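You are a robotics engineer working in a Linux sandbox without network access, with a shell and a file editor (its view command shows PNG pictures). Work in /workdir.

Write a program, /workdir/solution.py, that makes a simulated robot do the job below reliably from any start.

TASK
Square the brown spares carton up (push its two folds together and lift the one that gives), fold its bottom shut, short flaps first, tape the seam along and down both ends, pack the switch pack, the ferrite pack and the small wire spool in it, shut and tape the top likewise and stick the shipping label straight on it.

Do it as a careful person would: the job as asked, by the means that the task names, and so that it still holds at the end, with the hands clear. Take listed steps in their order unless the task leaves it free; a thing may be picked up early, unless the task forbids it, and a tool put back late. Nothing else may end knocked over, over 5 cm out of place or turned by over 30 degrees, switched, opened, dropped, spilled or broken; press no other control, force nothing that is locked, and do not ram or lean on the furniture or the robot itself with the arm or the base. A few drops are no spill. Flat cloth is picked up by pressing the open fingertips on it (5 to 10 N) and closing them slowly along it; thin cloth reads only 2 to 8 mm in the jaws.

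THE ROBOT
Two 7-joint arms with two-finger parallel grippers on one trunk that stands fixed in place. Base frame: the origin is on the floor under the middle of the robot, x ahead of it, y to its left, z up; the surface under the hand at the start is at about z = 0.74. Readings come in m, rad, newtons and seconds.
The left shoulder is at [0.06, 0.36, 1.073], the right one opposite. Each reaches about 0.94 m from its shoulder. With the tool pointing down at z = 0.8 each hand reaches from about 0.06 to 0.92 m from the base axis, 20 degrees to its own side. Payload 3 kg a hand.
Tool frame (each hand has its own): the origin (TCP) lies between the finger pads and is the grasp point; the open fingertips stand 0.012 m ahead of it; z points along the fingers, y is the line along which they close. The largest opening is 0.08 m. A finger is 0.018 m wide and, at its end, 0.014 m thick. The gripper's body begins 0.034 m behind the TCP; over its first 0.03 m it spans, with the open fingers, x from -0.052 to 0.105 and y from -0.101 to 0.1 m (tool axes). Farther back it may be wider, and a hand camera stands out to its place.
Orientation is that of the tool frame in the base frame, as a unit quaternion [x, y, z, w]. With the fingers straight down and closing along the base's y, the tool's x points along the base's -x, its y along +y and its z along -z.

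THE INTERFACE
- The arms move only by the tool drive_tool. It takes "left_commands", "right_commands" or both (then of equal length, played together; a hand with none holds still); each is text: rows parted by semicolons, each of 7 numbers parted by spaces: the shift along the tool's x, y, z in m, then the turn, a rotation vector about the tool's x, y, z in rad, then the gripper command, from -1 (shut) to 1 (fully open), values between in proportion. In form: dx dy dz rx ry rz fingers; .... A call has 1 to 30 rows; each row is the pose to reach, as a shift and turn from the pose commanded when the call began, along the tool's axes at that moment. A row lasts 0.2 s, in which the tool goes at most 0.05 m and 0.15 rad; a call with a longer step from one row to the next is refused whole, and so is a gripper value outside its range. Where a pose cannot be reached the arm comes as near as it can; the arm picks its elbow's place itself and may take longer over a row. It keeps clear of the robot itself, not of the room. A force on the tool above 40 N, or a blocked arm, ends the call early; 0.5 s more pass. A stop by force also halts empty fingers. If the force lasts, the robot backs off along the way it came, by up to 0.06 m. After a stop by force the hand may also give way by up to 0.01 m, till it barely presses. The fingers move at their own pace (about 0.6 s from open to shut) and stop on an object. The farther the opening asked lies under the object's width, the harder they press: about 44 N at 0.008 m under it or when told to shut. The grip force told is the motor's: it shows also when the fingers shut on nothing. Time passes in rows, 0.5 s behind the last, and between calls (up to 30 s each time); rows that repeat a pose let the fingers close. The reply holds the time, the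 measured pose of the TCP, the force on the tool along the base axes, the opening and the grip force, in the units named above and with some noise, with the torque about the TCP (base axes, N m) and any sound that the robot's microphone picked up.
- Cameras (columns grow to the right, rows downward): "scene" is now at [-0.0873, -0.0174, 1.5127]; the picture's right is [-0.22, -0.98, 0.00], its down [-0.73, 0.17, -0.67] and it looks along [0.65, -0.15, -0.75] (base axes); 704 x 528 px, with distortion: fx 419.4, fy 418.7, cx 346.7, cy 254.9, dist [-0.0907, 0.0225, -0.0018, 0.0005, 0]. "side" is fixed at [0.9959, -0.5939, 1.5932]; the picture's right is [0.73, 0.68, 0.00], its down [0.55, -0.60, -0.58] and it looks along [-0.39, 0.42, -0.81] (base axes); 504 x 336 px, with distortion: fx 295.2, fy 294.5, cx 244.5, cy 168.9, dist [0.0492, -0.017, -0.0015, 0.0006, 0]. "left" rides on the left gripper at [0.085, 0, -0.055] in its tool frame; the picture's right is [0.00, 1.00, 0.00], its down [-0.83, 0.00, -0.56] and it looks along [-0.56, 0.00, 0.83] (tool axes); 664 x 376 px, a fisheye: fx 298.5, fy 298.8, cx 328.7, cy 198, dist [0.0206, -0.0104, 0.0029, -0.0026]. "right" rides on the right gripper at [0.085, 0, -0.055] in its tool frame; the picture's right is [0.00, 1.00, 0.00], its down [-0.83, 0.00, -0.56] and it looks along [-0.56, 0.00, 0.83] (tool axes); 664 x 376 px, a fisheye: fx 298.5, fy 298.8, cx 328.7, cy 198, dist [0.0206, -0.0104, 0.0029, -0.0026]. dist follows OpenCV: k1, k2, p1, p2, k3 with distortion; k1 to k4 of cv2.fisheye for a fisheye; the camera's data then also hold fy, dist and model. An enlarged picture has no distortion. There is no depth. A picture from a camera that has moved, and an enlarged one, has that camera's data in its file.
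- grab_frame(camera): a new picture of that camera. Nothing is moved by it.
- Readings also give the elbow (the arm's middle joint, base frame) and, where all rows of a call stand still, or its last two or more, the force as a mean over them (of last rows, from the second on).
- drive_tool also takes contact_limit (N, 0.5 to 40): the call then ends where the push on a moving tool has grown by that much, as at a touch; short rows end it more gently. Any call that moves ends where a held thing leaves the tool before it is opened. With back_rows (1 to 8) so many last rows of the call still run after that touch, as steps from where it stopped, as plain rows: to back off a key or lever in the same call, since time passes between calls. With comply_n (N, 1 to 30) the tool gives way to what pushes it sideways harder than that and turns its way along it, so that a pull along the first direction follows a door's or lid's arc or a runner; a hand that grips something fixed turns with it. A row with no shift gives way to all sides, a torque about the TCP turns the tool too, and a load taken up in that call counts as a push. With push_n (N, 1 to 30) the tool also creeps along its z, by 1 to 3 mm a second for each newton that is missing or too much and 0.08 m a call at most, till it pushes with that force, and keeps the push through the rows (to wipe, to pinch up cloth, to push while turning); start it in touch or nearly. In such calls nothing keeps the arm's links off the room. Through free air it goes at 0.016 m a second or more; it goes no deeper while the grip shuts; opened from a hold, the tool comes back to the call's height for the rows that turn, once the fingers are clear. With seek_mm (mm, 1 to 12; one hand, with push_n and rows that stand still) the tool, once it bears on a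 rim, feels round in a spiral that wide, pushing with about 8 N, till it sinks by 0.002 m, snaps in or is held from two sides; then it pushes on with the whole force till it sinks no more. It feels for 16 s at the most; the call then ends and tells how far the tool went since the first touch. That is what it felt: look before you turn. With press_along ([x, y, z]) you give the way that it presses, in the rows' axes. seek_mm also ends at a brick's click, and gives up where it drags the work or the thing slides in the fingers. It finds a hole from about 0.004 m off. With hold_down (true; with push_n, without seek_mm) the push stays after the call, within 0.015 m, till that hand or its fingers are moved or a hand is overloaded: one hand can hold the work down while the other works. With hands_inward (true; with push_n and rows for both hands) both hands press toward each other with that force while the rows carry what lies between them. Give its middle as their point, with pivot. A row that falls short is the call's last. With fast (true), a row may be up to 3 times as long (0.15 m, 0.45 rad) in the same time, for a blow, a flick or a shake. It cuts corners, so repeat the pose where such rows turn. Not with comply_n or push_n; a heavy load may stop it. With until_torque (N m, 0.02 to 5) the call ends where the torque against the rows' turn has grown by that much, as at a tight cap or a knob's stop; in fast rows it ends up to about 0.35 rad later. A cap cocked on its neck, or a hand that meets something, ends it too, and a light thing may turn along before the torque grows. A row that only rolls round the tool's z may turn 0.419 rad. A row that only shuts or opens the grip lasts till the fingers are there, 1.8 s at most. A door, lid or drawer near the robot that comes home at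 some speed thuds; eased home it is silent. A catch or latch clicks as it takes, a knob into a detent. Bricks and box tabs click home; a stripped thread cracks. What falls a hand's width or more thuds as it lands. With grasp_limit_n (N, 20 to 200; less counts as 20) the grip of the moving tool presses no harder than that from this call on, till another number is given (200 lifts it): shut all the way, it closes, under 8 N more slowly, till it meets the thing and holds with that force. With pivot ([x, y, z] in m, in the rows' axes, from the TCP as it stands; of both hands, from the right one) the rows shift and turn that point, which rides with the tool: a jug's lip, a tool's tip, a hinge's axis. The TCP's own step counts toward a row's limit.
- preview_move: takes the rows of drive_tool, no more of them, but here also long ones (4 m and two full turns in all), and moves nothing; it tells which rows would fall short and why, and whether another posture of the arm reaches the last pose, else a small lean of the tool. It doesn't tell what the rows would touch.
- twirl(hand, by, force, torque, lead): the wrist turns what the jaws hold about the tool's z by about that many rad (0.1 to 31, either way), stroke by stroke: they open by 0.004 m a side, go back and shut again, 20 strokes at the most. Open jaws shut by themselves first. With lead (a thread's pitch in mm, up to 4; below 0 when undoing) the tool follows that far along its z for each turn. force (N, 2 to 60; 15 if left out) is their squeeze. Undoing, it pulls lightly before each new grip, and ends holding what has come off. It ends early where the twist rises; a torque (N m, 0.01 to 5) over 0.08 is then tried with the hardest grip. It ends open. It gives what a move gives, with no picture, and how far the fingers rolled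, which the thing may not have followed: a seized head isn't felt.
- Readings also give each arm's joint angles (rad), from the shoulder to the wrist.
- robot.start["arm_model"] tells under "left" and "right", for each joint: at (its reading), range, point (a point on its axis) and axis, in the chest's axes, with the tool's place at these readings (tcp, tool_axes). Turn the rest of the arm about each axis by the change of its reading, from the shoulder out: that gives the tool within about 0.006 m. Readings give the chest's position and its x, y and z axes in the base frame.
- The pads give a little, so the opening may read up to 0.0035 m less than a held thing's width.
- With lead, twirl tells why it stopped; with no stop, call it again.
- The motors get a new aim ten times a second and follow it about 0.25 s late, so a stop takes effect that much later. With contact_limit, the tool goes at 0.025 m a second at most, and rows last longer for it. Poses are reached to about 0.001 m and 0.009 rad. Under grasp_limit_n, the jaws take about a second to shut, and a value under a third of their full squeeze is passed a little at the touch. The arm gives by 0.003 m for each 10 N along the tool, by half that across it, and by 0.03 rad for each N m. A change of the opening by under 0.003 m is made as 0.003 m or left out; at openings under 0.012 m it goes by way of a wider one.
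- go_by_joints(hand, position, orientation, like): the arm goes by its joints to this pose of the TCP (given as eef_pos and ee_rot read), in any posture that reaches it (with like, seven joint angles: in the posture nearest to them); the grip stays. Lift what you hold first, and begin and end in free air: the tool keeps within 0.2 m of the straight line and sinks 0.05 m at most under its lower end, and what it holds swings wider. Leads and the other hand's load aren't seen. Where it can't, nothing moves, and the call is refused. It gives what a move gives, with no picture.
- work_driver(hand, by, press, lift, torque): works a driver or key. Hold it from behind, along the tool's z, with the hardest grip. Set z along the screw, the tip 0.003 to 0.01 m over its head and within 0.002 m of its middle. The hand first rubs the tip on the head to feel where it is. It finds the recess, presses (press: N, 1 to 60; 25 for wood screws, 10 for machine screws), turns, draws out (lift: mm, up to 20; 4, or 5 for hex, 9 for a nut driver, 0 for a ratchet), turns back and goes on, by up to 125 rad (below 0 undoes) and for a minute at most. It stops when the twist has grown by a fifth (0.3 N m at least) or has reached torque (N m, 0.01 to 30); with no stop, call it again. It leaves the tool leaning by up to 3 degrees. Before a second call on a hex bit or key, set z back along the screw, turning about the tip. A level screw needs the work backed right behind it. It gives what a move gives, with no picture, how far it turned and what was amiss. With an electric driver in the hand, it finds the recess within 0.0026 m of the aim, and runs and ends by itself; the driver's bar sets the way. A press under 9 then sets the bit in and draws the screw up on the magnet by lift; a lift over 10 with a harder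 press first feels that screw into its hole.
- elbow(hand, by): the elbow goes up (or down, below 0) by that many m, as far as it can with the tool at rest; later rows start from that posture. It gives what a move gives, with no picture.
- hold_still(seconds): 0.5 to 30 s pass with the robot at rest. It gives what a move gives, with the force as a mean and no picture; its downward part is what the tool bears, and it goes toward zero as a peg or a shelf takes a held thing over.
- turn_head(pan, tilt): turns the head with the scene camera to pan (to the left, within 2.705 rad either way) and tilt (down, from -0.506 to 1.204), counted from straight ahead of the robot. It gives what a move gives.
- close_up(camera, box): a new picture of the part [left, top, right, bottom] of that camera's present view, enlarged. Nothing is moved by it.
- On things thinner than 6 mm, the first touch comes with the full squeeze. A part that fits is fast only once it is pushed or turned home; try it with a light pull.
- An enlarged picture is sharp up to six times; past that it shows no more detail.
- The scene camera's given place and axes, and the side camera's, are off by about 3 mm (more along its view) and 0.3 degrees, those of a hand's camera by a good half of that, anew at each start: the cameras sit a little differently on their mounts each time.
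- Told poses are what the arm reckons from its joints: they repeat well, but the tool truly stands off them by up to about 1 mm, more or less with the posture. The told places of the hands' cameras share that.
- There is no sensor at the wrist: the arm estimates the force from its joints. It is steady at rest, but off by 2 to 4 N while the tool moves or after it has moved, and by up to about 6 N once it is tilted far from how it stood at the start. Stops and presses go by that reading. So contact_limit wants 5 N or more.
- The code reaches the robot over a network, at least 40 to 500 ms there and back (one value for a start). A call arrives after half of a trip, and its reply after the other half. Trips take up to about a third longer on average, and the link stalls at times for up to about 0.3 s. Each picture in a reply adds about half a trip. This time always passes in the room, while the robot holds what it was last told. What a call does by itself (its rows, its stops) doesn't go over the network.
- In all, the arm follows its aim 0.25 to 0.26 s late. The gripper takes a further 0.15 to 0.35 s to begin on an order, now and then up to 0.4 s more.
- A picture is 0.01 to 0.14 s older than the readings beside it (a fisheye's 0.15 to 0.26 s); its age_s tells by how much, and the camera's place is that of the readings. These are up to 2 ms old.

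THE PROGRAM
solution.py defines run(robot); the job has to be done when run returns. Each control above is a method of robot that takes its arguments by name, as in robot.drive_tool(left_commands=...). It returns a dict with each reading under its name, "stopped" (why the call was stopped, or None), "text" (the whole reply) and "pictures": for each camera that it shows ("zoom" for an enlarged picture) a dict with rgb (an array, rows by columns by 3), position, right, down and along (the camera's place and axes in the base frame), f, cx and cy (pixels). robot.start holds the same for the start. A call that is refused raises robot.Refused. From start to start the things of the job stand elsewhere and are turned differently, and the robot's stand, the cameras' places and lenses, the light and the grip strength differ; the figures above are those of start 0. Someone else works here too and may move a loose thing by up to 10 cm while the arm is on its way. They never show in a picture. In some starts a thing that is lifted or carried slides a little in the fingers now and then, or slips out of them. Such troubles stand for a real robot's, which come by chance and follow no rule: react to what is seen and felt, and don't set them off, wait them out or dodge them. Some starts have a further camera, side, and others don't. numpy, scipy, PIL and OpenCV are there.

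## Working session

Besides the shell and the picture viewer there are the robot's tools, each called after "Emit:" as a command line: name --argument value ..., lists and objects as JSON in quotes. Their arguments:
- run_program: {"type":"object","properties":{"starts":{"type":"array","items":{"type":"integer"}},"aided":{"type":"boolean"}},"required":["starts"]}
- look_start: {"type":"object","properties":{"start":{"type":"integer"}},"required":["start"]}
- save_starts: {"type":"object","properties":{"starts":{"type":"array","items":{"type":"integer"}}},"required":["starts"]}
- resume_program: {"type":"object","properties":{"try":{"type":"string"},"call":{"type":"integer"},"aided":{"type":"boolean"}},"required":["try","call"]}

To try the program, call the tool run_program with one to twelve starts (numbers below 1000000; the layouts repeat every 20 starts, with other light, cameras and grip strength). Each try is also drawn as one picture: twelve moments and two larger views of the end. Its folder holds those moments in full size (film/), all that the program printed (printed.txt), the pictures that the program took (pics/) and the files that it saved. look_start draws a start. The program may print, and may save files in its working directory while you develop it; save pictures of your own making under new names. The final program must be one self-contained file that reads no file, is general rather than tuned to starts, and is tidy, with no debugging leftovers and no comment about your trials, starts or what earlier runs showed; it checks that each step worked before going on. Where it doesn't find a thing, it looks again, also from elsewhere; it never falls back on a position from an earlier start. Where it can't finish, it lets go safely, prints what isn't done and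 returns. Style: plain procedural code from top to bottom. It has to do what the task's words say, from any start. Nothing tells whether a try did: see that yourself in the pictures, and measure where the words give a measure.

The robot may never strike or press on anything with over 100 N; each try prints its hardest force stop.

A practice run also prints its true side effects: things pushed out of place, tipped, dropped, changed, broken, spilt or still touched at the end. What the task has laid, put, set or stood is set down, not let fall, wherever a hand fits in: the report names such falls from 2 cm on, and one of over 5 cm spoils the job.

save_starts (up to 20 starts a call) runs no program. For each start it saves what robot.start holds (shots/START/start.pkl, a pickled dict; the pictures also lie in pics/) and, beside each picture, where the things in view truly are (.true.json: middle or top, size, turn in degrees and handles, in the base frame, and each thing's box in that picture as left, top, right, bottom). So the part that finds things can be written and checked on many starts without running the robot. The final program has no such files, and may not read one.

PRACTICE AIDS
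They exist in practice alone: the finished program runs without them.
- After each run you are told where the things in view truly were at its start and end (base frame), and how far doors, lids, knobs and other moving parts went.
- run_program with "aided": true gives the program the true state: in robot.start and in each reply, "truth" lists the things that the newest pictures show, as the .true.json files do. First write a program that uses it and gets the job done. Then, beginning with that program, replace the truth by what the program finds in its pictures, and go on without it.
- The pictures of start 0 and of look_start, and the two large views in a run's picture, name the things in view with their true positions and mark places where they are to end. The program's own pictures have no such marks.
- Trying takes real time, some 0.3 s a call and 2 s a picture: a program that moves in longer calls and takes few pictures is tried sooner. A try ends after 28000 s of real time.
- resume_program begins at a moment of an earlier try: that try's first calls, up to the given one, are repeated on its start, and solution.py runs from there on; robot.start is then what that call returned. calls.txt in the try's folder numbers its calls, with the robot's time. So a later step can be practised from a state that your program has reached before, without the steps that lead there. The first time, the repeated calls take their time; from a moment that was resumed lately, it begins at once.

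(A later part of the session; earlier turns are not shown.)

```bash
cd /workdir; cat dev/p3_job.py
```

```text
# ---------------------------------------------------------------- setting the carton up

def fingertip_at(point, normal, axes, half_span=0.0):
    """The pose in which the nearest edge of the fingertips touches a surface at the point."""
    into = axes.T @ -normal
    return point - axes @ vec(0.008 * np.tanh(4 * into[0]), half_span * np.tanh(4 * into[1]), 0.012), axes


def on_flap(out, angle, radius, along=0.0):
    """A point on the outer face of an upper flap (0 degrees: upright, 90: shut) and the face's normal."""
    s, c = sincos(angle)
    if abs(out[0]) > 0.5:
        hinge = (box['rim'] - 0.004) * Z + out * HALF_LENGTH + along * Y
    else:
        hinge = box['rim'] * Z + out * HALF_WIDTH + along * X
    normal = c * out + s * Z
    return hinge + radius * (c * Z - s * out) + SKIN * normal, normal


def together(pose_for, *values):
    return {hand: [pose_for(hand, *np.atleast_1d(v)) for v in values] for hand in HANDS}


def joined(*goals):
    return {hand: sum((way[hand] for way in goals), []) for hand in goals[0]}


def survey():
    """Finds the carton and the tape gun, and picks a place for the work within the carton's own patch of table."""
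    box.update(foot=vec(0.57, -0.15, TABLE), axes=np.eye(3), top=0.02, flaps=[0] * 4)
    room['back'] = 0.75
    clear_away(*HANDS)
    put_box(find('carton', lying_carton, BROWN, vec(0.57, -0.15, 0, 2), 0.32, range(-36, 37, 6)))
    x, y = box['foot'][:2]
    near = np.clip(0.54, x - 0.07, x + 0.035)
    turn = np.interp(near, [0.485, 0.53, 0.57, 0.6], [24, 21, 12, 3])
    room.update(back=x + 0.275, start=vec(x, y), station=dict(foot=vec(near - 0.012, max(y - 0.07, -0.27), TABLE), axes=rot(Z, turn)))
    room['tape gun'] = find('tape gun', *THINGS['tape gun'], vec(x + 0.04, y - 0.38, 0), 0.22, range(-48, 49, 8))


def slide(hand, top, axes, opening, by):
    """Draws a thing over the table with the fingertips on its top."""
    pose = top + 0.012 * Z, axes
    bring({hand: [up(pose, 0.08), pose, shifted(pose, by)]}, {hand: opening})
    move(hand, up(pose, 0.012), step=0.02)
    move(hand, up(pose, -0.01), contact_limit=5)
    move(hand, shifted(aim(hand), by), step=0.006, push_n=8)
    move(hand, up(aim(hand), 0.1))


def open_up():
    """Opens the flat carton, first drawing it off the tape gun's roll where a hand would not fit between them."""
    see_lying(2, 0.01)
    roll = vec(*room['tape gun'][:2], TABLE) + rot(Z, room['tape gun'][2]) @ vec(0.037, 0.009, 0)
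    gap = -0.314 - (roll - box['foot']) @ box['axes'][:, 1]
    if gap < 0.045:
        hand = 'left' if box['foot'][1] > -0.08 else 'right'
        clear_away(OTHER[hand])
        slide(hand, on_box(0, -0.075, 0.0105), box['axes'] @ lean(SIDE[hand] * Y), 0.2, box['axes'][:, 1] * (0.052 - gap))
        see_lying(2, 0.01)
    push_folds()
    see_lying(39, 10)


def push_folds():
    """Pushes the flat carton's two folds together and lifts the right one, which gives."""
    def edge(hand, y, z, degrees):
        axes = lean(SIDE[hand] * Y, degrees)
        return placed((vec(0, y, z) - axes @ vec(-0.0088, 0, 0.012), axes))

    def beside(hand, height):
        return edge(hand, 0.121, 0.004 + height, 6) if hand == 'left' else edge(hand, -0.271, 0.008 + height, 4)

    def at(hand, angle):
        s, c = sincos(angle)
        if hand == 'left':
            return edge(hand, 0.101 + np.interp(angle, [12, 40], [0, 0.007]) + max(0, 0.034 - 0.068 * c / max(s, 0.1)), 0.004, 6)
        return edge(hand, -0.101 - 0.15 * c - np.interp(angle, [12, 40], [0, 0.006]), 0.003 + 0.15 * s, 4)

    bring(joined(together(beside, 0.07, 0), together(at, 2, 45, 93)), {'left': -1, 'right': -1})
    go(together(beside, 0), step=0.015)
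    go(together(at, 2), step=0.004)
    play(together(at, *np.arange(3, 31, 1.5), *range(33, 94, 3), *range(88, 54, -5)))
    box['top'] = 0.15
    move('right', shifted(aim('right'), box['axes'] @ vec(0, -0.05, 0)), step=0.02)
    go({'left': [up(aim('left'), 0.2)], 'right': [up(aim('right'), 0.15)]})


def flap_pinch(hand, outward, shear, leaning):
    """The pose that holds the hand's own long flap, spread by outward, of the carton standing at that shear."""
    side = SIDE[hand]
    (s, c), (ss, cs) = sincos(outward), sincos(shear)
    point = vec(side * (HALF_WIDTH * cs - 0.085), side * (HALF_WIDTH * ss + 0.058 * s), HIGH_RIM + 0.058 * c)
    return placed((point, rot(X, -side * outward) @ lean(-side * X, leaning)))


def stand_up():
    """Takes the opened carton by its upper long flap and stands it on its top flaps."""
    shear, axes = box['shear'], box['axes']
    s, c = sincos(shear)
    pinch = on_box(-0.0455 - 0.057, 0.085 - 0.15 * c, 0.005 + 0.15 * s)
    box.update(room['station'], rim=HIGH_RIM)

    def way(leaning):
        pitched = [axes @ rot(Y, pitch - 90) @ lean(Y, leaning) for pitch in (45, 35, 60)]
        standing = flap_pinch('left', 0, shear, leaning)
        return [(pinch + axes @ vec(-0.05, 0.03, 0.10), pitched[0]), (pinch + axes @ vec(-0.05, 0, 0.005), pitched[1]),
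                (pinch, pitched[1]), (pinch + vec(0.02, 0, 0.08), pitched[1]),
                (pinch + vec(0.07, 0.03, 0.20), rot(Z, -30) @ pitched[2]), up(standing, 0.065), standing]

    clear_away('right')
    *taking, standing = way(*easiest(lambda leaning: {'left': way(leaning)}, [(0,), (15,), (30,)]))
    bring({'left': taking + [standing]}, {'left': 0.5})
    move('left', taking[1])
    move('left', taking[2], step=0.02)
    note('at flap')
    move('left', taking[3], grip=-1, step=0.012)
    note('lifted')
    move('left', *taking[4:], step=0.03)
    move('left', up(standing, 0.012), step=0.02)
    note('hanging')
    move('left', up(standing, -0.015), contact_limit=5)
    set_grips({'left': 0.3})
    move('left', up(standing, 0.07), step=0.02)
    box.update(top=HIGH_RIM + FLAP, flaps=[0] * 4)
    note('standing')


def square_up():
    """Holds both long flaps and bends the carton past square, so that it springs back square."""
    see_standing(doubt=(10, 5, 5, 5, 5))
    shear = box['shear']

    def parts(*leanings):
        def at(hand, outward, angle, away=0.0, lift=0.0):
            return up(back(flap_pinch(hand, outward, angle, leanings[hand == 'right']), away), lift)

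        return (together(at, (25, shear, 0, 0.065), (0, shear, 0, 0.065), (0, shear)),
                together(at, *[(a, shear + 0.4 * a) for a in (10, 20, 30, 40)], *[(40, t) for t in range(75, 138, 10)], (40, 137)),
                together(at, *[(40, t) for t in range(130, 89, -10)], (30, 90), (20, 90)),
                together(at, (20, 90, 0.05), (20, 90, 0.05, 0.05)))

    coming, bending, easing, leaving = parts(*easiest(lambda *c: joined(*parts(*c)), [(30, 15), (15, 15), (15, 30), (0, 30), (30, 0)]))
    bring(joined(coming, bending, easing, leaving), {'left': 0.4, 'right': 0.4})
    go(coming, step=0.02)
    set_grips({'left': -1, 'right': -1})
    note('pinched')
    go(bending, step=0.012)
    note('bent')
    go(easing, step=0.012)
    set_grips({'left': -0.3, 'right': -0.3})
    go(leaving, slack=0.1)
    note('squared')
    see_standing(doubt=(8, 5, 5, 10, 10), shear=90, flaps=[0, 0, -20, -20])


# ---------------------------------------------------------------- folding the flaps

def crease_short_flaps():
    """Pushes both short flaps shut at once, so that the carton stays put; they spring half way back."""
    def at(hand, angle, lift=0.0):
        side = SIDE[hand]
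        point, normal = on_flap(-side * X, angle, np.interp(angle, [0, 80], [0.062, 0.052]))
        return up(placed(fingertip_at(point, normal, lean(side * unit(vec(-1, 1, 0)), 35 if side > 0 else 8), 0.012)), lift)

    bring(together(at, (-15, 0.06), -15, 45, 90, (35, 0.06)), {'left': -1, 'right': -1})
    go(together(at, -15), step=0.02)
    play(together(at, *range(-10, 91, 5), 90))
    go(together(at, 75, 55, 35), step=0.015)
    go(together(at, (35, 0.06)))
    see_standing(flaps=[48, 48, *box['flaps'][2:]])


def holder(u, v, height, yaw=0):
    """The left hand's pose with its open fingertips on the shut flaps."""
    return placed(fingertip_at(vec(u, v, box['rim'] + SKIN + height), Z, rot(Z, yaw) @ lean(Y, 45)))


def fold_long_flaps():
    """Folds the long flaps over the short ones; the left hand ends holding both of them down."""
    def at(hand, angle, out=0.0, lift=0.0):
        side = SIDE[hand]
        radius = np.interp(angle, [-50, 45, 90], [0.066, 0.056, 0.03 if side > 0 else 0.04])
        pose = fingertip_at(*on_flap(side * Y, angle, radius, -0.04 * side), lean(side * Y, 45 if side > 0 else 35))
        return placed(shifted(pose, vec(0, side * out, lift)))

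    def astride(angle, lift=0.0):
        point = on_flap(Y, angle, np.interp(angle, [50, 90], [0.066, 0.0605]))[0]
        return holder(-0.045, point[1] - 0.016, point[2] - box['rim'] - SKIN + lift, 20)

    def on_short_flaps(height):
        axes = lean(-Y, 21, -X)
        return placed((vec(0.068, -0.042, box['rim'] - 0.002 + height) - axes @ vec(0, -0.03, 0.012), axes))

    wide = int(min(box['flaps'][2:])) - 12
    around = [placed((vec(0.04, -0.17, box['rim'] + 0.12), lean(-Y, 35))), at('right', wide, 0.03, 0.02), at('right', wide, 0.015)]
    bring({'left': [at('left', wide, 0.05, 0.09), at('left', wide), at('left', 20)] + [at('left', 85)] * 5 + [astride(90), holder(-0.04, 0.06, 0)],
           'right': [on_short_flaps(0.08)] + [on_short_flaps(0)] * 3 + [on_short_flaps(0.09)] + around[:2] + [at('right', 85)] * 2 + around[:1]},
          {'left': 1, 'right': 0.5})
    move('right', on_short_flaps(0.02), step=0.015)
    move('right', on_short_flaps(-0.002), step=0.01)
    note('short flaps held')
    move('left', at('left', wide, 0.03, 0.01), at('left', wide, 0.015), step=0.025)
    play({'left': [at('left', angle) for angle in np.linspace(wide, 85, 30)]})
    bear_down('left', 6)
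    note('left flap')
    move('right', on_short_flaps(0.09))
    move('right', *around, grip=0.6, step=0.03)
    play({'right': [at('right', angle) for angle in np.linspace(wide, 85, 30)]})
    bear_down('right', 10)
    note('right flap')
    move('left', *[at('left', angle) for angle in (75, 60, 45)], at('left', 40, 0, 0.01), astride(45, 0.01), step=0.015)
    play({'left': [astride(angle) for angle in np.linspace(45, 88, 16)]})
    bear_down('left', 9)
    move('right', up(aim('right'), 0.01), shifted(aim('right'), box['axes'] @ vec(0, -0.05, 0.10)))
    box['top'] = box['rim'] + 0.01
    note('taken over')
    see_standing(('right',), (3, 2, 2, 4, 4), flaps=[88] * 4)


# ---------------------------------------------------------------- taping

ROLLER = vec(0.1425, -0.051, -0.001)  # in the axes of the gun lying flat: x from handle to roller, z up
GUN_GRASP = vec(-0.048, -0.017, -0.0124), tool(-Z, Y)
END = HALF_LENGTH + SKIN + 0.012      # the roller's axis when it touches an end wall


def gun_at(u, height, tilt, v=0.0):
    """The hand's pose with the roller at that height over the rim; the handle leans toward the robot by tilt."""
    s, c = sincos(tilt)
    axes = np.stack([s * X - c * Z, c * X + s * Z, -Y], 1)
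    point, hand_axes = state['gun grasp']
    return placed((vec(u, v, box['rim'] + height) + axes @ (point - ROLLER), axes @ hand_axes))


def gun_lying():
    x, y, turn = room['tape gun']
    return vec(x, y, TABLE + 0.029) + rot(Z, turn) @ state['gun grasp'][0], rot(Z, turn) @ state['gun grasp'][1]


def feel_in(pose_at, normal, newtons):
    """Steps the roller against a surface till it presses that hard or is well in; gives how far it then stands off."""
    move('right', pose_at(0.009), step=0.01)
    free = force('right')
    for gap in np.arange(0.002, -0.0105, -0.002):
        move('right', pose_at(gap), step=0.005)
        note('feel %.3f %.1f' % (gap, (force('right') - free) @ normal), False)
        if (force('right') - free) @ normal > newtons:
            break
    return gap


def take_gun():
    state['gun grasp'] = GUN_GRASP
    grasp = gun_lying()
    upright = [gun_at(0.6 - box['foot'][0], 0.07, 0, -0.12), gun_at(END + 0.015, 0.04, -15)]
    bring({'right': [up(grasp, 0.12), grasp, up(grasp, 0.2)] + upright + [
        gun_at(END, -0.05, -15), gun_at(0.1, 0.014, -10), gun_at(0, 0.014, 0), gun_at(-0.095, 0.014, 30), gun_at(-END - 0.01, 0, 55),
        gun_at(-END - 0.01, -0.05, 55), gun_at(-END - 0.03, -0.05, 35), gun_at(-END - 0.03, 0.04, 30), gun_at(0.55 - box['foot'][0], 0.07, 0, -0.12),
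        up(grasp, 0.2), grasp]}, {'right': 0.3})
    see_near('tape gun', 'right')
    move('right', up(gun_lying(), 0.06))
    see_near('tape gun', 'right')
    grasp = gun_lying()
    move('right', up(grasp, 0.05), up(grasp, 0.01), step=0.02)
    move('right', grasp, contact_limit=12)
    set_grips({'right': -1}, grasp_limit_n=200)
    move('right', up(grasp, 0.03), step=0.01)
    move('right', up(grasp, 0.2), *upright, step=0.03)
    note('gun upright')
    see_gun_in_hand()


def lay_tape():
    """Sticks the tape on the far end wall, rolls it along the seam, presses it on the near wall and cuts it."""
    top, low = SKIN + 0.012, -0.05
    move('right', gun_at(END + 0.015, 0.02, -15))
    gap = feel_in(lambda g: gun_at(END + g, low, -15), box['axes'][:, 0], 5)
    move('right', gun_at(END + gap, -0.01, -15), gun_at(END + gap, top + 0.01, -15), gun_at(0.1, top + 0.014, -10), step=0.008)
    note('far wall', zoom=True)
    top += feel_in(lambda g: gun_at(0.1, top + g, -10), Z, 8)
    move('left', up(aim('left'), 0.015), step=0.008)
    move('left', holder(-0.04, 0.06, 0.015), holder(-0.04, 0.06, 0.002), step=0.015)
    bear_down('left', 9)
    move('right', gun_at(0, top, 0), gun_at(-0.095, top, 30), step=0.008)
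    note('along', zoom=True)
    move('right', gun_at(-0.108, top, 35), gun_at(-END - 0.004, 0.017, 45), gun_at(-END - 0.01, 0, 55), gun_at(-END - 0.01, low, 55), step=0.008)
    gap = feel_in(lambda g: gun_at(-END - g, low, 55), -box['axes'][:, 0], 4)
    state['heard'] = ''
    for tilt in (46, 42, 38, 34, 30):
        move('right', gun_at(-END - gap - 0.002, low, tilt), step=0.005)
        note('cut %d' % tilt, False)
        if 'snap' in state['heard']:
            break
    move('right', gun_at(-END - 0.03, low, tilt), step=0.008)
    move('right', gun_at(-END - 0.03, 0.04, 30), step=0.02)
    note('taped', zoom=True)


def put_gun_back():
    home = gun_lying()
    move('right', gun_at(0.55 - box['foot'][0], 0.07, 0, -0.12), up(home, 0.2), up(home, 0.02), step=0.04)
    move('right', home, step=0.005)
    set_grips({'right': 0.1})
    move('right', up(home, 0.15))
    move('left', up(aim('left'), 0.02), shifted(aim('left'), box['axes'] @ vec(0, 0.05, 0.1)))
    see_standing(doubt=(3, 2, 2, 4, 4), flaps=[90] * 4)


# ---------------------------------------------------------------- turning it over and packing

def turn_over():
    """Rolls the carton upright between the fingertips of both hands, with a new hold half way."""
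    def at(hand, angle, height, lift, gap):
        out = SIDE[hand] * Y
        axes = lean(out, 78.001 + 24 * angle / 180)
        edge = np.sign(-axes[:, 0] @ out) * 0.0088
        point = vec(-0.04, 0, height - TALL / 2) + out * (HALF_WIDTH + SKIN + gap) - axes @ vec(edge, 0, 0.012)
        point += edge * unit(axes[:, 0] - out * (axes[:, 0] @ out))
        s, c = sincos(angle)
        middle = (abs(s) * (HALF_LENGTH + SKIN) + abs(c) * TALL / 2 + lift) * Z
        return placed((rot(Y, angle) @ point + middle, rot(Y, angle) @ axes))

    high, low, squeeze = 0.15, 0.088, -0.003
    first = together(at, *[(angle, high, 0.015, squeeze) for angle in range(0, 91, 10)])
    second = together(at, *[(angle, low, 0.015, squeeze) for angle in range(90, 181, 10)])
    leaving = together(at, (180, low, 0, 0.01), (180, low, 0.03, 0.04), (180, low, 0.15, 0.06))
    bring(joined(together(at, (0, high, 0.1, 0.05), (0, high, 0, 0.04)), first, second, leaving), {'left': 1, 'right': 1})
    go(together(at, (0, high, 0, 0.04), (0, high, 0, 0.012)), step=0.03)
    go(together(at, (0, high, 0, squeeze)), step=0.005)
    note('squeezed')
    go(first, step=0.025)
    go(together(at, (90, high, -0.001, squeeze)), step=0.006)
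    go(together(at, (90, high, 0, 0.008), (90, low, 0, 0.008)), step=0.012)
    go(together(at, (90, low, 0, squeeze)), step=0.005)
    go(second, step=0.025)
    go(together(at, (180, low, -0.001, squeeze)), step=0.006)
    go(leaving, step=0.02)
    see_standing(rim=LOW_RIM, top=TALL, shear=180 - box['shear'], flaps=[0] * 4)


def spread_long_flaps():
    def at(hand, angle, lift=0.0):
        out = SIDE[hand] * Y
        point, normal = on_flap(out, -angle, 0.056)
        return up(placed(fingertip_at(point - 2 * SKIN * normal, -normal, lean(out, np.interp(angle, [0, 90], [22, 10])))), lift)

    bring(together(at, (-15, 0.08), -15, 45, 105, (55, 0.12)), {'left': -1, 'right': -1})
    go(together(at, -15), step=0.02)
    play(together(at, *range(-10, 106, 5), 105))
    go(together(at, 80, 55, (55, 0.12)), step=0.02)
    see_standing(flaps=[*box['flaps'][:2], -54, -54])


# Each thing's size, how deep it is gripped, its place along the carton and the hand's height there.
GOODS = {'switch pack': (vec(0.1, 0.052, 0.034), 0.010, 0.051, 0.068),
         'ferrite pack': (vec(0.09, 0.05, 0.032), 0.010, -0.056, 0.068),
         'small wire spool': (vec(0.054, 0.054, 0.032), 0.014, 0.051, 0.073)}


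def grasp_of(name, turn, leaning):
    (x, y, own), (size, depth) = room[name], GOODS[name][:2]
    return vec(x, y, TABLE + size[2] - depth + 0.012), lean(rot(Z, own + turn) @ X, leaning)


def pack(name):
    size, _, along, height = GOODS[name]
    x, y = room['start']
    room['shipping label'] = find('shipping label', *THINGS['shipping label'], vec(x + 0.1, y + 0.33, 0), 0.2, range(-45, 46, 15))
    room[name] = find(name, *THINGS[name], vec(x, y + 0.26, 0), 0.22, range(0, 180, 15) if 'pack' in name else (0,))
    label, facing = vec(*room['shipping label'][:2], TABLE), rot(Z, room['shipping label'][2])
    if 'spool' in name:
        room[name][2] = room['shipping label'][2]

    def inside(leaning):
        return placed((vec(along, 0, height + leaning / 3000), lean(-np.sign(along) * X, leaning)))

    def way(turn, leaning):
        grasp = grasp_of(name, turn, leaning)
        return [up(grasp, 0.12), grasp, up(grasp, 0.19), up(inside(leaning), 0.22 - height), inside(leaning)]

    options = itertools.product(HANDS, (0, 180), (0, 15) if along > 0 else (0,))
    hand, turn, leaning = min(options, key=lambda o: plan({o[0]: way(*o[1:])}, alone=True)[0] + 0.3 * (o[0] == 'right') + o[2] / 50)
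    clear_away(OTHER[hand])
    point, axes = grasp_of(name, turn, 0)
    palm = (point + np.outer(np.linspace(-0.1, 0.1, 21), axes[:, 1]) - label) @ facing
    over = max(palm[abs(palm[:, 1]) < 0.09, 0], default=-1) + 0.08
    opening = (size[1] + 0.016) / 0.04 - 1
    bring({hand: way(turn, leaning)}, {hand: opening})
    see_near(name, hand)
    if 0 < over and palm[:, 0].min() < 0.1:
        slide(hand, vec(*room[name][:2], TABLE + size[2]), grasp_of(name, turn, 0)[1], -0.6, -facing[:, 0] * (over + 0.01))
        room[name][:2] -= facing[:2, 0] * (over + 0.01)
        move(hand, up(grasp_of(name, turn, leaning), 0.12), grip=opening)
        see_near(name, hand)
    move(hand, up(grasp_of(name, turn, leaning), 0.05))
    see_near(name, hand)
    poses = way(turn, leaning)
    move(hand, up(poses[1], 0.04), poses[1], step=0.015)
    set_grips({hand: -1}, grasp_limit_n=20)
    note('gripped')
    move(hand, up(poses[1], 0.02), step=0.01)
    move(hand, *poses[2:4])
    move(hand, up(poses[4], 0.015), step=0.03)
    move(hand, poses[4], step=0.005)
    note('inside')
    set_grips({hand: opening})
    move(hand, poses[3])
    see_standing()


# ---------------------------------------------------------------- labelling

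def label_pinch(origin, axes, along, height, pitch):
    """The pose with the fingertips at that place of a label's own axes, pointing along it and down by pitch."""
    hand_axes = axes @ rot(Y, pitch - 90) @ lean(Y, state['label lean'])
    return origin + axes @ vec(along, 0, height) - 0.012 * hand_axes[:, 2], hand_axes


def on_feeder(*values):
    x, y, turn = room['shipping label']
    return label_pinch(vec(x, y, TABLE + 0.075), rot(Z, turn), *values)


def on_carton(*values):
    return label_pinch(on_box(0, 0.037, LOW_RIM + SKIN), box['axes'], *values)


def take_label():
    def way(leaning):
        state['label lean'] = leaning
        return {'left': [on_feeder(-0.06, 0.12, 50), on_feeder(-0.06, 0.009, 38), on_feeder(-0.033, 0.009, 38),
                         on_feeder(-0.024, 0.04, 45), on_feeder(-0.024, 0.14, 55), on_carton(-0.01, 0.12, 60),
                         on_carton(-0.02, 0.02, 60), on_carton(-0.07, 0.07, 60)]}

    clear_away(*HANDS)
    x, y = room['start']
    room['shipping label'] = find('shipping label', *THINGS['shipping label'], vec(x + 0.1, y + 0.33, 0), 0.2, range(-45, 46, 15))
    leaning, = easiest(way, [(0,), (-20,), (20,)])
    bring(way(leaning), {'left': 0})
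    see_near('shipping label', 'left')
    poses = way(leaning)['left']
    move('left', up(poses[1], 0.04), poses[1], step=0.03)
    move('left', poses[2], step=0.01)
    set_grips({'left': -1}, grasp_limit_n=20)
    note('label pinched')
    move('left', poses[3], up(poses[3], 0.03), step=0.008)
    move('left', *poses[4:6], step=0.03)
    note('label over carton')
```

```bash
cd /workdir; cat dev/p2_vision.py; echo ------; cat dev/aided.py; echo ------; cat dev/dbg.py; echo ------; cat dev/r1.py; echo -----; cat dev/x3.py
```

```text
# ---------------------------------------------------------------- seeing
#
# A thing is a set of slabs (a centre and three half edges each) that follow from its values: x, y, turn, and
# for the carton its shear and flap angles. It is found by laying its outline on the colour edges in pictures.

BROWN, RED, BLUE, WHITE = vec(1, 0, -1), vec(0.7, -1.4, 0.7), vec(-1, 0, 1), vec(0.4, 0.4, 0.4)


def pixels(picture, points):
    """The columns and rows in which the points show; far outside for points out of view."""
    x, y, z = np.moveaxis((points - picture['position']) @ np.array([picture[k] for k in ('right', 'down', 'along')]).T, -1, 0)
    off = np.hypot(x, y) + 1e-9
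    angle, k = np.arctan2(off, z), picture['dist']
    if picture['model'] == 'fisheye':
        scale = angle * np.polyval([*k[::-1], 1], angle ** 2) / off
        x, y, shown = x * scale, y * scale, angle < 1.08
    else:
        x, y, shown = x / z, y / z, angle < 1
        r2 = x * x + y * y
        scale = np.polyval([k[4], k[1], k[0], 1], r2)
        x, y = x * scale + 2 * k[2] * x * y + k[3] * (r2 + 2 * x * x), y * scale + k[2] * (r2 + 2 * y * y) + 2 * k[3] * x * y
    return np.float32(np.where(shown, [picture['cx'] + picture['f'] * x, picture['cy'] + picture['fy'] * y], -9999))


def pictures_of(*cameras):
    """New pictures, each with the logarithm of its colours; that is NaN where an arm is in the way."""
    pictures = [dict(call('grab_frame', camera=camera)['pictures'][camera], name=camera) for camera in cameras]
    for picture in pictures:
        picture['log'] = np.log(cv2.GaussianBlur(picture['rgb'].astype(np.float32), (0, 0), 0.7) + 8)
        for hand in set(HANDS) - {picture['name']}:
            centres = arm_balls(hand, reading(hand, 'joint angles')[None])[0]
            sizes = picture['f'] * BALLS[:, 4] / np.linalg.norm(centres - picture['position'], axis=1)
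            for (column, row), size in zip(pixels(picture, centres).T, sizes):
                cv2.circle(picture['log'], (int(column), int(row)), int(size), [np.nan] * 3, -1)
    return pictures


def tint_at(picture, colour, points):
    """How strongly the picture shows the colour at the points; NaN where it does not show them."""
    return cv2.remap(picture['log'] @ np.float32(colour), *pixels(picture, points), cv2.INTER_LINEAR, borderValue=np.nan)


def block(centre, size, turn=0):
    return [centre, *(rot(Z, turn) * size / 2).T]


def disc(centre, radius, height):
    return [block(centre, vec(2 * radius * 0.99, 2 * radius * 0.2, height), turn) for turn in np.arange(0, 180, 22.5)]


def on_table(slabs, values):
    slabs = np.array(slabs) @ rot(Z, values[2]).T
    slabs[:, 0] += (values[0], values[1], TABLE)
    return slabs


def carton_slabs(shear, upper, lower):
    """The carton about the middle of its walls; upper holds the angles of the near, far, left and right flap."""
    s, c = sincos(shear)
    slabs = []
    for (across, along, out, half), angle in zip([(-0.11 * X, 0.075 * vec(c, s, 0), vec(-s, c, 0), 0.042),
                                                  (0.11 * X, 0.075 * vec(c, s, 0), vec(s, -c, 0), 0.042),
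                                                  (0.075 * vec(c, s, 0), 0.11 * X, Y, 0.0455),
                                                  (-0.075 * vec(c, s, 0), 0.11 * X, -Y, 0.0455)], upper):
        middle = across + SKIN * out
        slabs.append([middle, along, SKIN * out, half * Z])
        for end, (sf, cf) in ((Z, sincos(angle)), (-Z, sincos(lower))):
            tip = (cf * end - sf * out) * FLAP / 2
            slabs.append([middle + half * end + tip, along * 0.985, SKIN * (cf * out + sf * end), tip])
    return np.array(slabs)


def lying_carton(values):
    s, c = sincos(values[3])
    slabs = carton_slabs(values[3], [0] * 4, 0) @ np.array([-Y, Z, -X])
    slabs[:, 0] += (0, -0.075 * c, 0.075 * s + 2 * SKIN)
    return on_table(slabs, values)


def standing_carton(values):
    slabs = carton_slabs(values[3], values[4:], 0 if box['rim'] == HIGH_RIM else 90)
    slabs[:, 0, 2] += box['rim'] - 0.0455
    return on_table(slabs, values)


def rigid(slabs):
    return lambda values: on_table(slabs, values)


THINGS = {'switch pack': (rigid([block(0.017 * Z, vec(0.1, 0.052, 0.034))]), WHITE),
          'ferrite pack': (rigid([block(0.016 * Z, vec(0.09, 0.05, 0.032))]), BLUE),
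          'small wire spool': (rigid(disc(0.031 * Z, 0.027, 0.002)), WHITE),
          'shipping label': (rigid([block(0.075 * Z, vec(0.1, 0.07, 0.001))]), WHITE / 2.5),
          'tape gun': (rigid([block(vec(-0.0875, -0.017, 0.029), vec(0.131, 0.022, 0.034))] + disc(vec(0.037, 0.009, 0.0545), 0.037, 0.002)), RED)}


def edge_marks(slabs):
    """Places along all edges: the slab's number, the edge's axis, and the shares of the slab's four vectors."""
    marks = []
    for number, axis in itertools.product(range(len(slabs)), range(3)):
        count = int(np.linalg.norm(slabs[number, 1 + axis]) / 0.004)
        for share, a, b in itertools.product((2 * np.arange(count) + 1) / max(count, 1) - 1, (-1, 1), (-1, 1)):
            marks.append((number, axis, 1, *np.roll((share, a, b), axis)))
    marks = np.array(marks)
    return marks[:, 0].astype(int), marks[:, 1].astype(int), marks[:, 2:]


def marked(slabs, marks):
    return np.einsum('ij,ijk->ik', marks[2], slabs[marks[0]])


def covered(slabs, eye, points):
    """Whether the lines of sight through the points meet a slab."""
    inverse = np.linalg.inv(slabs[:, 1:])
    origin, ray = (eye - slabs[:, :1]) @ inverse, (points - eye) @ inverse + 1e-12
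    a, b = (-1 - origin) / ray, (1 - origin) / ray
    return (np.minimum(a, b).max(2) < np.maximum(a, b).min(2)).any(0)


def outline(slabs, marks, eye):
    """The marks that lie on the thing's outline as seen from the eye: their numbers, places and outward normals."""
    points = marked(slabs, marks)
    normals = np.cross(slabs[marks[0], 1 + marks[1]], points - eye)
    normals /= np.linalg.norm(normals, axis=1, keepdims=True) + 1e-12
    sides = sum(covered(slabs, eye, points + step * normals) * -np.sign(step) for step in (-0.005, -0.0008, 0.0008, 0.007))
    chosen = np.flatnonzero(abs(sides) == 2)
    return chosen, points[chosen], normals[chosen] * np.sign(sides[chosen, None])


def search(shape, colour, pictures, guess, span, turns=(0,), step=0.008):
    """The values at which the outline matches best, within span (x, y) of the guess and at the given turns."""
    shifts = np.array([(x, y, 0) for x in np.arange(-span[0], span[0] + 1e-6, step) for y in np.arange(-span[1], span[1] + 1e-6, step)])
    marks, best = edge_marks(shape(guess)), (-np.inf, guess)
    for turn in turns:
        values, score = guess + turn * np.eye(len(guess))[2], 0
        for picture in pictures:
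            _, points, normals = (a[::1 + len(a) // 60] for a in outline(shape(values), marks, picture['position']))
            inner, outer = (tint_at(picture, colour, points + side * 0.8 * step * normals + shifts[:, None]) for side in (-1, 1))
            score = score + np.nan_to_num(np.interp(inner - outer, [-0.1, 0.3, 1.3, 1.7], [-0.1, 0.3, 0.3, 0.1]), nan=0.05).mean(1)
        if score.max() > best[0]:
            best = score.max(), values + np.r_[shifts[score.argmax(), :2], np.zeros(len(guess) - 2)]
    return best[1]


def fit(shape, colour, pictures, guess, spread):
    """Refines the values and the cameras' small offsets; also gives the share of the outline that is matched."""
    marks, count = edge_marks(shape(guess)), len(guess)
    doubt = np.r_[spread, np.repeat([0.008 if p['name'] == 'scene' else 0.0018 for p in pictures], 3)]
    state_of_fit = np.zeros(len(doubt))
    for span in (0.02, 0.014, 0.009, 0.006, 0.004, 0.004):
        values, offsets = guess + (state_of_fit * doubt)[:count], (state_of_fit * doubt)[count:].reshape(-1, 3)
        slabs, rows, misses, shown = shape(values), [], [], 0
        slopes = np.stack([marked(shape(values + 0.01 * d) - slabs, marks) * 100 for d in np.diag(spread)], 1)
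        for number, (picture, offset) in enumerate(zip(pictures, offsets)):
            chosen, points, normals = outline(slabs, marks, picture['position'])
            if not len(chosen):
                continue
            steps = np.linspace(-span, span, 41)
            across = (points + offset)[:, None] + steps[:, None] * normals[:, None]
            width = max(span / 6, 0.003 if picture['name'] == 'scene' else 0.001) * normals[:, None]
            drop = tint_at(picture, colour, across - width) - tint_at(picture, colour, across + width)
            shown += np.isfinite(drop[:, 20]).sum()
            drop = np.nan_to_num(drop)
            peak = (np.minimum(drop, 0.35) + 0.2 * drop - 0.1 * (steps / span) ** 2).argmax(1)
            good = (drop[np.arange(len(peak)), peak] > 0.15) & (abs(peak - 20) < 20)
            row = np.zeros((len(peak), len(doubt)))
            row[:, :count] = np.einsum('ijk,ik->ij', slopes[chosen], normals)
            row[:, count + 3 * number:count + 3 * number + 3] = normals * doubt[count + 3 * number]
            rows.append(row[good])
            misses.append(steps[peak[good]])
        if not rows:
            return guess, 0.0
        rows, misses, change = np.vstack(rows), np.concatenate(misses), 0 * state_of_fit
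        for tolerance in span * vec(1, 0.5, 0.3, 0.25, 0.25):
            weighted = rows.T / (1 + ((misses - rows @ change) / tolerance) ** 2) ** 2 / 0.003 ** 2
            change = np.linalg.solve(weighted @ rows + np.eye(len(doubt)), weighted @ misses - state_of_fit)
        state_of_fit = state_of_fit + change
    return guess + (state_of_fit * doubt)[:count], (abs(misses - rows @ change) < 0.002).sum() / max(shown, 20)


def look_for(shape, colour, guess, spread, cameras, span=0.0, turns=(0,), least=0.5):
    """The thing's values, from a fit at the guess or else from a search around it; None where it is not seen."""
    pictures = pictures_of(*cameras)
    values, match = fit(shape, colour, pictures, guess, spread)
    if span and match < 0.8:
        found = search(shape, colour, pictures, guess, (span, span), turns, max(0.008, span / 25))
        values, match = max((values, match), fit(shape, colour, pictures, found, spread), key=lambda result: result[1])
    trace(shape, pictures, guess, values, match)
    return values if match > least else None


def face(point, aside=0.0):
    ahead = point - vec(-0.1, 0, 1.5)
    call('turn_head', pan=float(np.arctan2(ahead[1], ahead[0]) + aside), tilt=float(np.arctan2(-ahead[2], np.hypot(*ahead[:2]))))


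def find(name, shape, colour, guess, span, turns):
    """Looks for a thing on the table from the head, then with the hands out of the way, then from a hand."""
    spread = np.r_[0.02, 0.02, 10, [0.01] * (len(guess) - 3)]
    hand = 'left' if guess[1] > -0.15 else 'right'
    for cameras in (['scene'], ['scene'], [hand]):
        if cameras == [hand]:
            bring({hand: [(vec(min(guess[0], 0.6) - 0.1, guess[1], 1.15), lean(-X))]})
        values = look_for(shape, colour, guess, spread, cameras, span, turns, 0.6)
        if values is not None:
            return values
        clear_away(*HANDS)
        face(vec(*guess[:2], TABLE))
    raise RuntimeError('the %s was not found' % name)


def box_values():
    return vec(*box['foot'][:2], bearing(box['axes'][:, 0]), box['shear'], *box['flaps'])


def put_box(values):
    box.update(foot=vec(*values[:2], TABLE), axes=rot(Z, values[2]), shear=values[3])


def see_lying(shear, doubt):
    """Looks down on the flat or opened carton from over both folds."""
    box['top'] = 0.02 + 0.15 * sincos(shear)[0]
    bring({hand: [lookout(hand, 0, -0.075 + 0.17 * SIDE[hand], 0.26)] for hand in HANDS}, {'left': 1, 'right': 1})
    guess = np.r_[box_values()[:3], shear]
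    values = look_for(lying_carton, BROWN, guess, vec(0.02, 0.02, 5, doubt), HANDS + ('scene',), 0.14, range(-30, 31, 6))
    if values is None:
        raise RuntimeError('the carton was not seen lying')
    put_box(values)


def see_standing(hands=HANDS, doubt=(3, 10, 10, 10, 10), **expected):
    """Looks down on the standing carton from its sides and from the head."""
    box.update(expected)
    bring({hand: [lookout(hand, 0, 0.12 * SIDE[hand], box['rim'] + 0.19)] for hand in hands}, dict.fromkeys(hands, 1))
    values = look_for(standing_carton, BROWN, box_values(), vec(0.02, 0.02, 5, *doubt), hands + ('scene',), 0.14, range(-30, 31, 10))
    if values is None:
        raise RuntimeError('the carton was not seen standing')
    put_box(values)
    box['flaps'] = values[4:]


def see_near(name, hand):
    """Where the thing lies, seen from the hand over it."""
    values = look_for(*THINGS[name], room[name], vec(0.02, 0.02, 10), [hand], 0.06, range(-20, 21, 10))
    if values is None:
        raise RuntimeError('the %s is not where it was' % name)
    shift, room[name] = np.linalg.norm((values - room[name])[:2]), values
    return shift
------


# ---- truth-based stand-ins for the vision (dev only)
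def see_gun_in_hand():
    m=handle_tilt(call('grab_frame',camera='right')['pictures']['right']); print('  tilt',m)
    if m is not None:
        p,R=GUN_GRASP; state['gun grasp']=vec(p[0],p[1],0.0116+m[1]*np.cos(np.radians(m[0]))),R@rot(Y,-m[0])
def rays(pic,uv):
    uv=np.atleast_2d(np.asarray(uv,float)); x=(uv[:,0]-pic['cx'])/pic['f']; y=(uv[:,1]-pic['cy'])/pic.get('fy',pic['f']); d=pic.get('dist')
    if pic.get('model')=='fisheye':
        td=np.hypot(x,y)+1e-12; t=td.copy()
        for i in range(12): t=td/(1+d[0]*t**2+d[1]*t**4+d[2]*t**6+d[3]*t**8)
        c=np.stack([x/td*np.sin(t),y/td*np.sin(t),np.cos(t)],1)
    else:
        if d is not None:
            x0,y0=x,y
            for i in range(12):
                r2=x*x+y*y; k=1+d[0]*r2+d[1]*r2**2+d[4]*r2**3
                x,y=(x0-2*d[2]*x*y-d[3]*(r2+2*x*x))/k,(y0-d[2]*(r2+2*y*y)-2*d[3]*x*y)/k
        c=np.stack([x,y,np.ones_like(x)],1); c/=np.linalg.norm(c,axis=1)[:,None]
    return c@np.array([pic['right'],pic['down'],pic['along']])
def handle_tilt(pic):
    im=cv2.blur(pic['rgb'].astype(float),(3,3)); red=(im[...,0]>1.45*im[...,1])&(im[...,0]>1.45*im[...,2])&(im[...,1]<1.25*im[...,2]+8)
    Ct=np.array([[0,1,0],[-0.8267,0,-0.5627],[-0.5627,0,0.8267]]); Cw=np.array([pic['right'],pic['down'],pic['along']]); pts=[]; c=int(pic['cx'])
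    for v in range(70,270,6):
        if not red[v,c] or red[v,c:].all() or red[v,:c].all(): continue
        u1=c+np.argmin(red[v,c:]); u0=c-np.argmin(red[v,c::-1])
        if u1-u0<30: continue
        a,b=rays(pic,[(u0+0.5,v),(u1-0.5,v)])@Cw.T@Ct
        a,b=a/np.hypot(a[0],a[2]),b/np.hypot(b[0],b[2]); s=0.022/(b[1]-a[1]); pts.append(vec(0.085,0,-0.055)+s*(a+b)/2)
    if len(pts)<8: return None
    pts=np.array(pts); k,z0=np.polyfit(pts[:,0],pts[:,2],1)
    return np.round([-np.degrees(np.arctan(k)),z0,np.std(pts[:,2]-k*pts[:,0]-z0),pts[:,1].mean()],4)
def proj(pic,P):
    P=np.atleast_2d(P)-pic['position']
    c=np.stack([P@pic['right'],P@pic['down'],P@pic['along']],-1)
    fx=pic['f']; fy=pic.get('fy',fx); d=pic.get('dist')
    if pic.get('model')=='fisheye':
        r=np.hypot(c[...,0],c[...,1])+1e-12; t=np.arctan2(r,c[...,2])
        td=t*(1+d[0]*t**2+d[1]*t**4+d[2]*t**6+d[3]*t**8)
        x,y=c[...,0]/r*td,c[...,1]/r*td
    else:
        x,y=c[...,0]/c[...,2],c[...,1]/c[...,2]
        if d is not None:
            r2=x*x+y*y; k=1+d[0]*r2+d[1]*r2**2+d[4]*r2**3
            x,y=x*k+2*d[2]*x*y+d[3]*(r2+2*x*x), y*k+d[2]*(r2+2*y*y)+2*d[3]*x*y
    return np.stack([pic['cx']+fx*x,pic['cy']+fy*y],-1)
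------


# ---- dev only: logging and resuming
import pickle, time
np.set_printoptions(precision=4, suppress=True, linewidth=170)
_print=print
def print(*a,**k):
    if D.get('dry'): return _print(*a,**k)
    with open('log.txt','a') as f: _print(*a,**k,file=f)
RESUME=None; D={'n':0,'log':{},'T':{}}
_call=call
def keep():
    D['log'][D['n']]=pickle.dumps(({k:v for k,v in state.items() if k not in('robot','reply')},room,box))
    if not D.get('dry'): pickle.dump(D['log'],open('states.pkl','wb'))
def call(name,**k):
    keep()
    r=_call(name,**k); D['n']+=1; keep()
    if name!='grab_frame': D['T']={}
    D['T'].update({t['name']:t for t in r.get('truth',[])})
    extra=[l[:250] for l in r['text'].split('\n') if l and not l.startswith(('clock','left_','right_','chest','head pan','stops so far')) and 'as much as was asked' not in l and 'joints allow' not in l]
    if extra and name not in('grab_frame','close_up'): print('   >>#%d'%D['n'],extra)
    if not D.get('dry'): open('joints.txt','a').write(repr((D['n'],name,state['reply']['clock'],state['reply']['left_joint angles'],state['reply']['right_joint angles']))+'\n')
    return r
_plan=plan
def plan(goals,alone=False):
    r=_plan(goals,alone)
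    if not alone:
        import inspect; who=inspect.stack()[2].function; e=inspect.stack()[1].function=='easiest'
        if not e: D.setdefault('costs',[]).append((who,r[0],sum(v is not None for v in r[1].values())))
        if r[0]>0.3 or e: print('  plan%s %s %.2f'%('?'*e,who,r[0]),'' if e else {h[0]:None if q is None else q.round(2) for h,q in r[1].items() if h in goals})
    return r
def note(tag,look=True,zoom=False):
    r=state['reply']; s=''
    if look and not D.get('dry'):
        g=call('grab_frame',camera='scene'); T={t['name']:t for t in g.get('truth',[])}; c=T.get('brown spares carton')
        s=str(c and (c['centre'],c['yaw'],c['tilt']))+' '+' '.join('%s=%.0f'%(''.join(w[0] for w in n[20:].replace(' flap','').split()),t['now']) for n,t in sorted(T.items()) if 'now' in t and 'carton' in n)
        if zoom: shot('side' if 'side' in D['cams'] else 'scene',on_box(0.05,0,box['rim']),60)
    f=lambda h:'%s %s w%.4f'%(np.array(r[h+'_eef_pos']),np.array(r[h+'_ft_force']),r[h+'_width'])
    print('#%d %s t=%.0f L'%(D['n'],tag,r['clock']),f('left'),'R',f('right'),s)
def shot(cam,P,half):
    pic=call('grab_frame',camera=cam)['pictures'][cam]; u,v=proj(pic,P)[0]; H,W=pic['rgb'].shape[:2]
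    return call('close_up',camera=cam,box=[int(max(0,u-half)),int(max(0,v-half)),int(min(W,u+half)),int(min(H,v+half))])
def begin(robot):
    state.update(robot=robot,reply=robot.start,heard='',load=0,limits=np.array(LIMITS))
    state['aim']={h:pose_of(h) for h in HANDS}; state['grip']={h:1 for h in HANDS}; D['cams']=['side']
    if RESUME:
        st=pickle.load(open('/workdir/runs/%s/states.pkl'%RESUME[0],'rb')); D['n']=RESUME[1]; D['log']={k:v for k,v in st.items() if k<=RESUME[1]}
        a,b,c=pickle.loads(st[RESUME[1]])
        if 'aim' in a: state.update(a); room.update(b); box.update(c)
        else: state['aim'],state['grip']=a,b; box.update(foot=c['c'],axes=c['B'],rim=c['rim'])
    else: D['cams']=list(robot.start['pictures'])
LIMITS=[[-2.86234, 2.86234], [-1.72788, 1.72788], [-2.86234, 2.86234], [0.10472, 3.03687], [-2.86234, 2.86234], [-0.57596, 3.12414], [-3.64774, 2.07694]]

def true_values(shape):
    T=D['T']; C='brown spares carton'
    try:
        if shape is lying_carton: c=T[C]; return vec(*c['centre'][:2],c['yaw']+90,T[C+' left wall']['now'])
        if shape is standing_carton:
            w=T.get(C+' left wall') or T[C+' right wall']; sh=w['now']; c=T[C]; e='bottom' if box['rim']>0.1 else 'top'
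            yaw=bearing(box['axes'][:,0]); yaw+=wrap(c['yaw']-yaw,180); s,k=sincos(sh if e=='bottom' else 180-sh)
            o=vec(*c['centre'])+rot(Z,yaw)@vec(0.075*k,0.075*s+SKIN,0)
            return vec(*o[:2],yaw,sh if e=='bottom' else 180-sh,*[T.get('%s %s %s flap'%(C,w,e),{}).get('now',np.nan) for w in (('left','right') if e=='bottom' else ('right','left'))+('back','front')])
        n=[n for n in THINGS if THINGS[n][0] is shape][0]; t=T['red '+n if 'gun' in n else n]
        return vec(*t['centre'][:2],t['yaw']+90*('label' in n))
    except KeyError: return None
def trace(shape,pictures,guess,values,match):
    n=([n for n in THINGS if THINGS[n][0] is shape] or [shape.__name__])[0]; t=true_values(shape); s=''
    if t is not None:
        e=values-t; e[:2]*=1000; e[2]=0 if 'spool' in n else wrap(e[2],180); s='ERR '+' '.join('%.1f'%v for v in e)
    print('  see#%d %s %s q%.2f'%(D['n'],n,''.join(p['name'][0] for p in pictures),match),'(%.3f %.3f)'%tuple(values[:2]),' '.join('%.0f'%v for v in values[2:]),s)
    D.setdefault('looks',[]).append(dict(n=D['n'],name=n,cams=[p['name'] for p in pictures],pos=[p['position'] for p in pictures],guess=guess,values=values,match=match,truth=t,rim=box.get('rim'),T=D['T']))
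    pickle.dump(D['looks'],open('looks.pkl','wb'))
------


def S(f,*a):
    def g():
        print('== %s #%d'%(f.__name__,D['n'])); f(*a)
    return g
shut=[S(crease_short_flaps),S(fold_long_flaps),S(take_gun),S(lay_tape),S(put_gun_back)]
STEPS=[S(survey),S(open_up),S(stand_up),S(square_up),S(spread_long_flaps)]+shut+[S(turn_over),S(spread_long_flaps)]+[S(pack,n) for n in GOODS]+shut+[S(take_label)]
FIRST,LAST=0,99
def run(robot):
    begin(robot)
    try:
        for i,f in list(enumerate(STEPS))[FIRST:LAST]: print(i,end=' '); f()
        note('end')
    except Exception as e:
        import traceback; print(traceback.format_exc()[-700:]); _print('FAILED at step',i,repr(e)[:200]); note('fail')
-----

def run(robot):
    begin(robot)
    try:
        clear_away(*HANDS); shot('scene',on_box(0,0,0.05),55); shot('side',on_box(0,0,0.05),45)
        for s in (-1,1):
            bring({'right':[placed((vec(s*0.13,0,0.15),lean(s*X,15)))]},{'right':1}); pictures_of('right')
        take_label()
        def look(tag):
            note(tag,False); P=on_box(0,0.037,0.11); shot('side',P,28); t=call('grab_frame',camera='side')['truth']; t=[a for a in t if a['name']=='shipping label']
            if t: print('   ',(vec(*t[0]['centre'])-box['foot'])@box['axes'],wrap(t[0]['yaw']+90-bearing(box['axes'][:,0]),180),t[0]['tilt'],t[0]['foot_top_z'])
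        look('over')
        move('left',on_carton(0.008,0.08,60),step=0.015); move('left',on_carton(0.008,0.072,60),step=0.004); look('touch')
        move('left',on_carton(-0.006,0.055,60),on_carton(-0.018,0.036,58),step=0.005); look('half')
        move('left',on_carton(-0.022,0.024,55),step=0.005); look('down')
        set_grips({'left':-0.5}); look('open')
        move('left',on_carton(-0.05,0.03,55),step=0.005); look('back')
        move('left',on_carton(-0.07,0.08,55),step=0.01); look('away')
    except Exception as e:
        import traceback; print(traceback.format_exc()[-700:]); _print('FAILED',repr(e)[:200]); note('fail')
```

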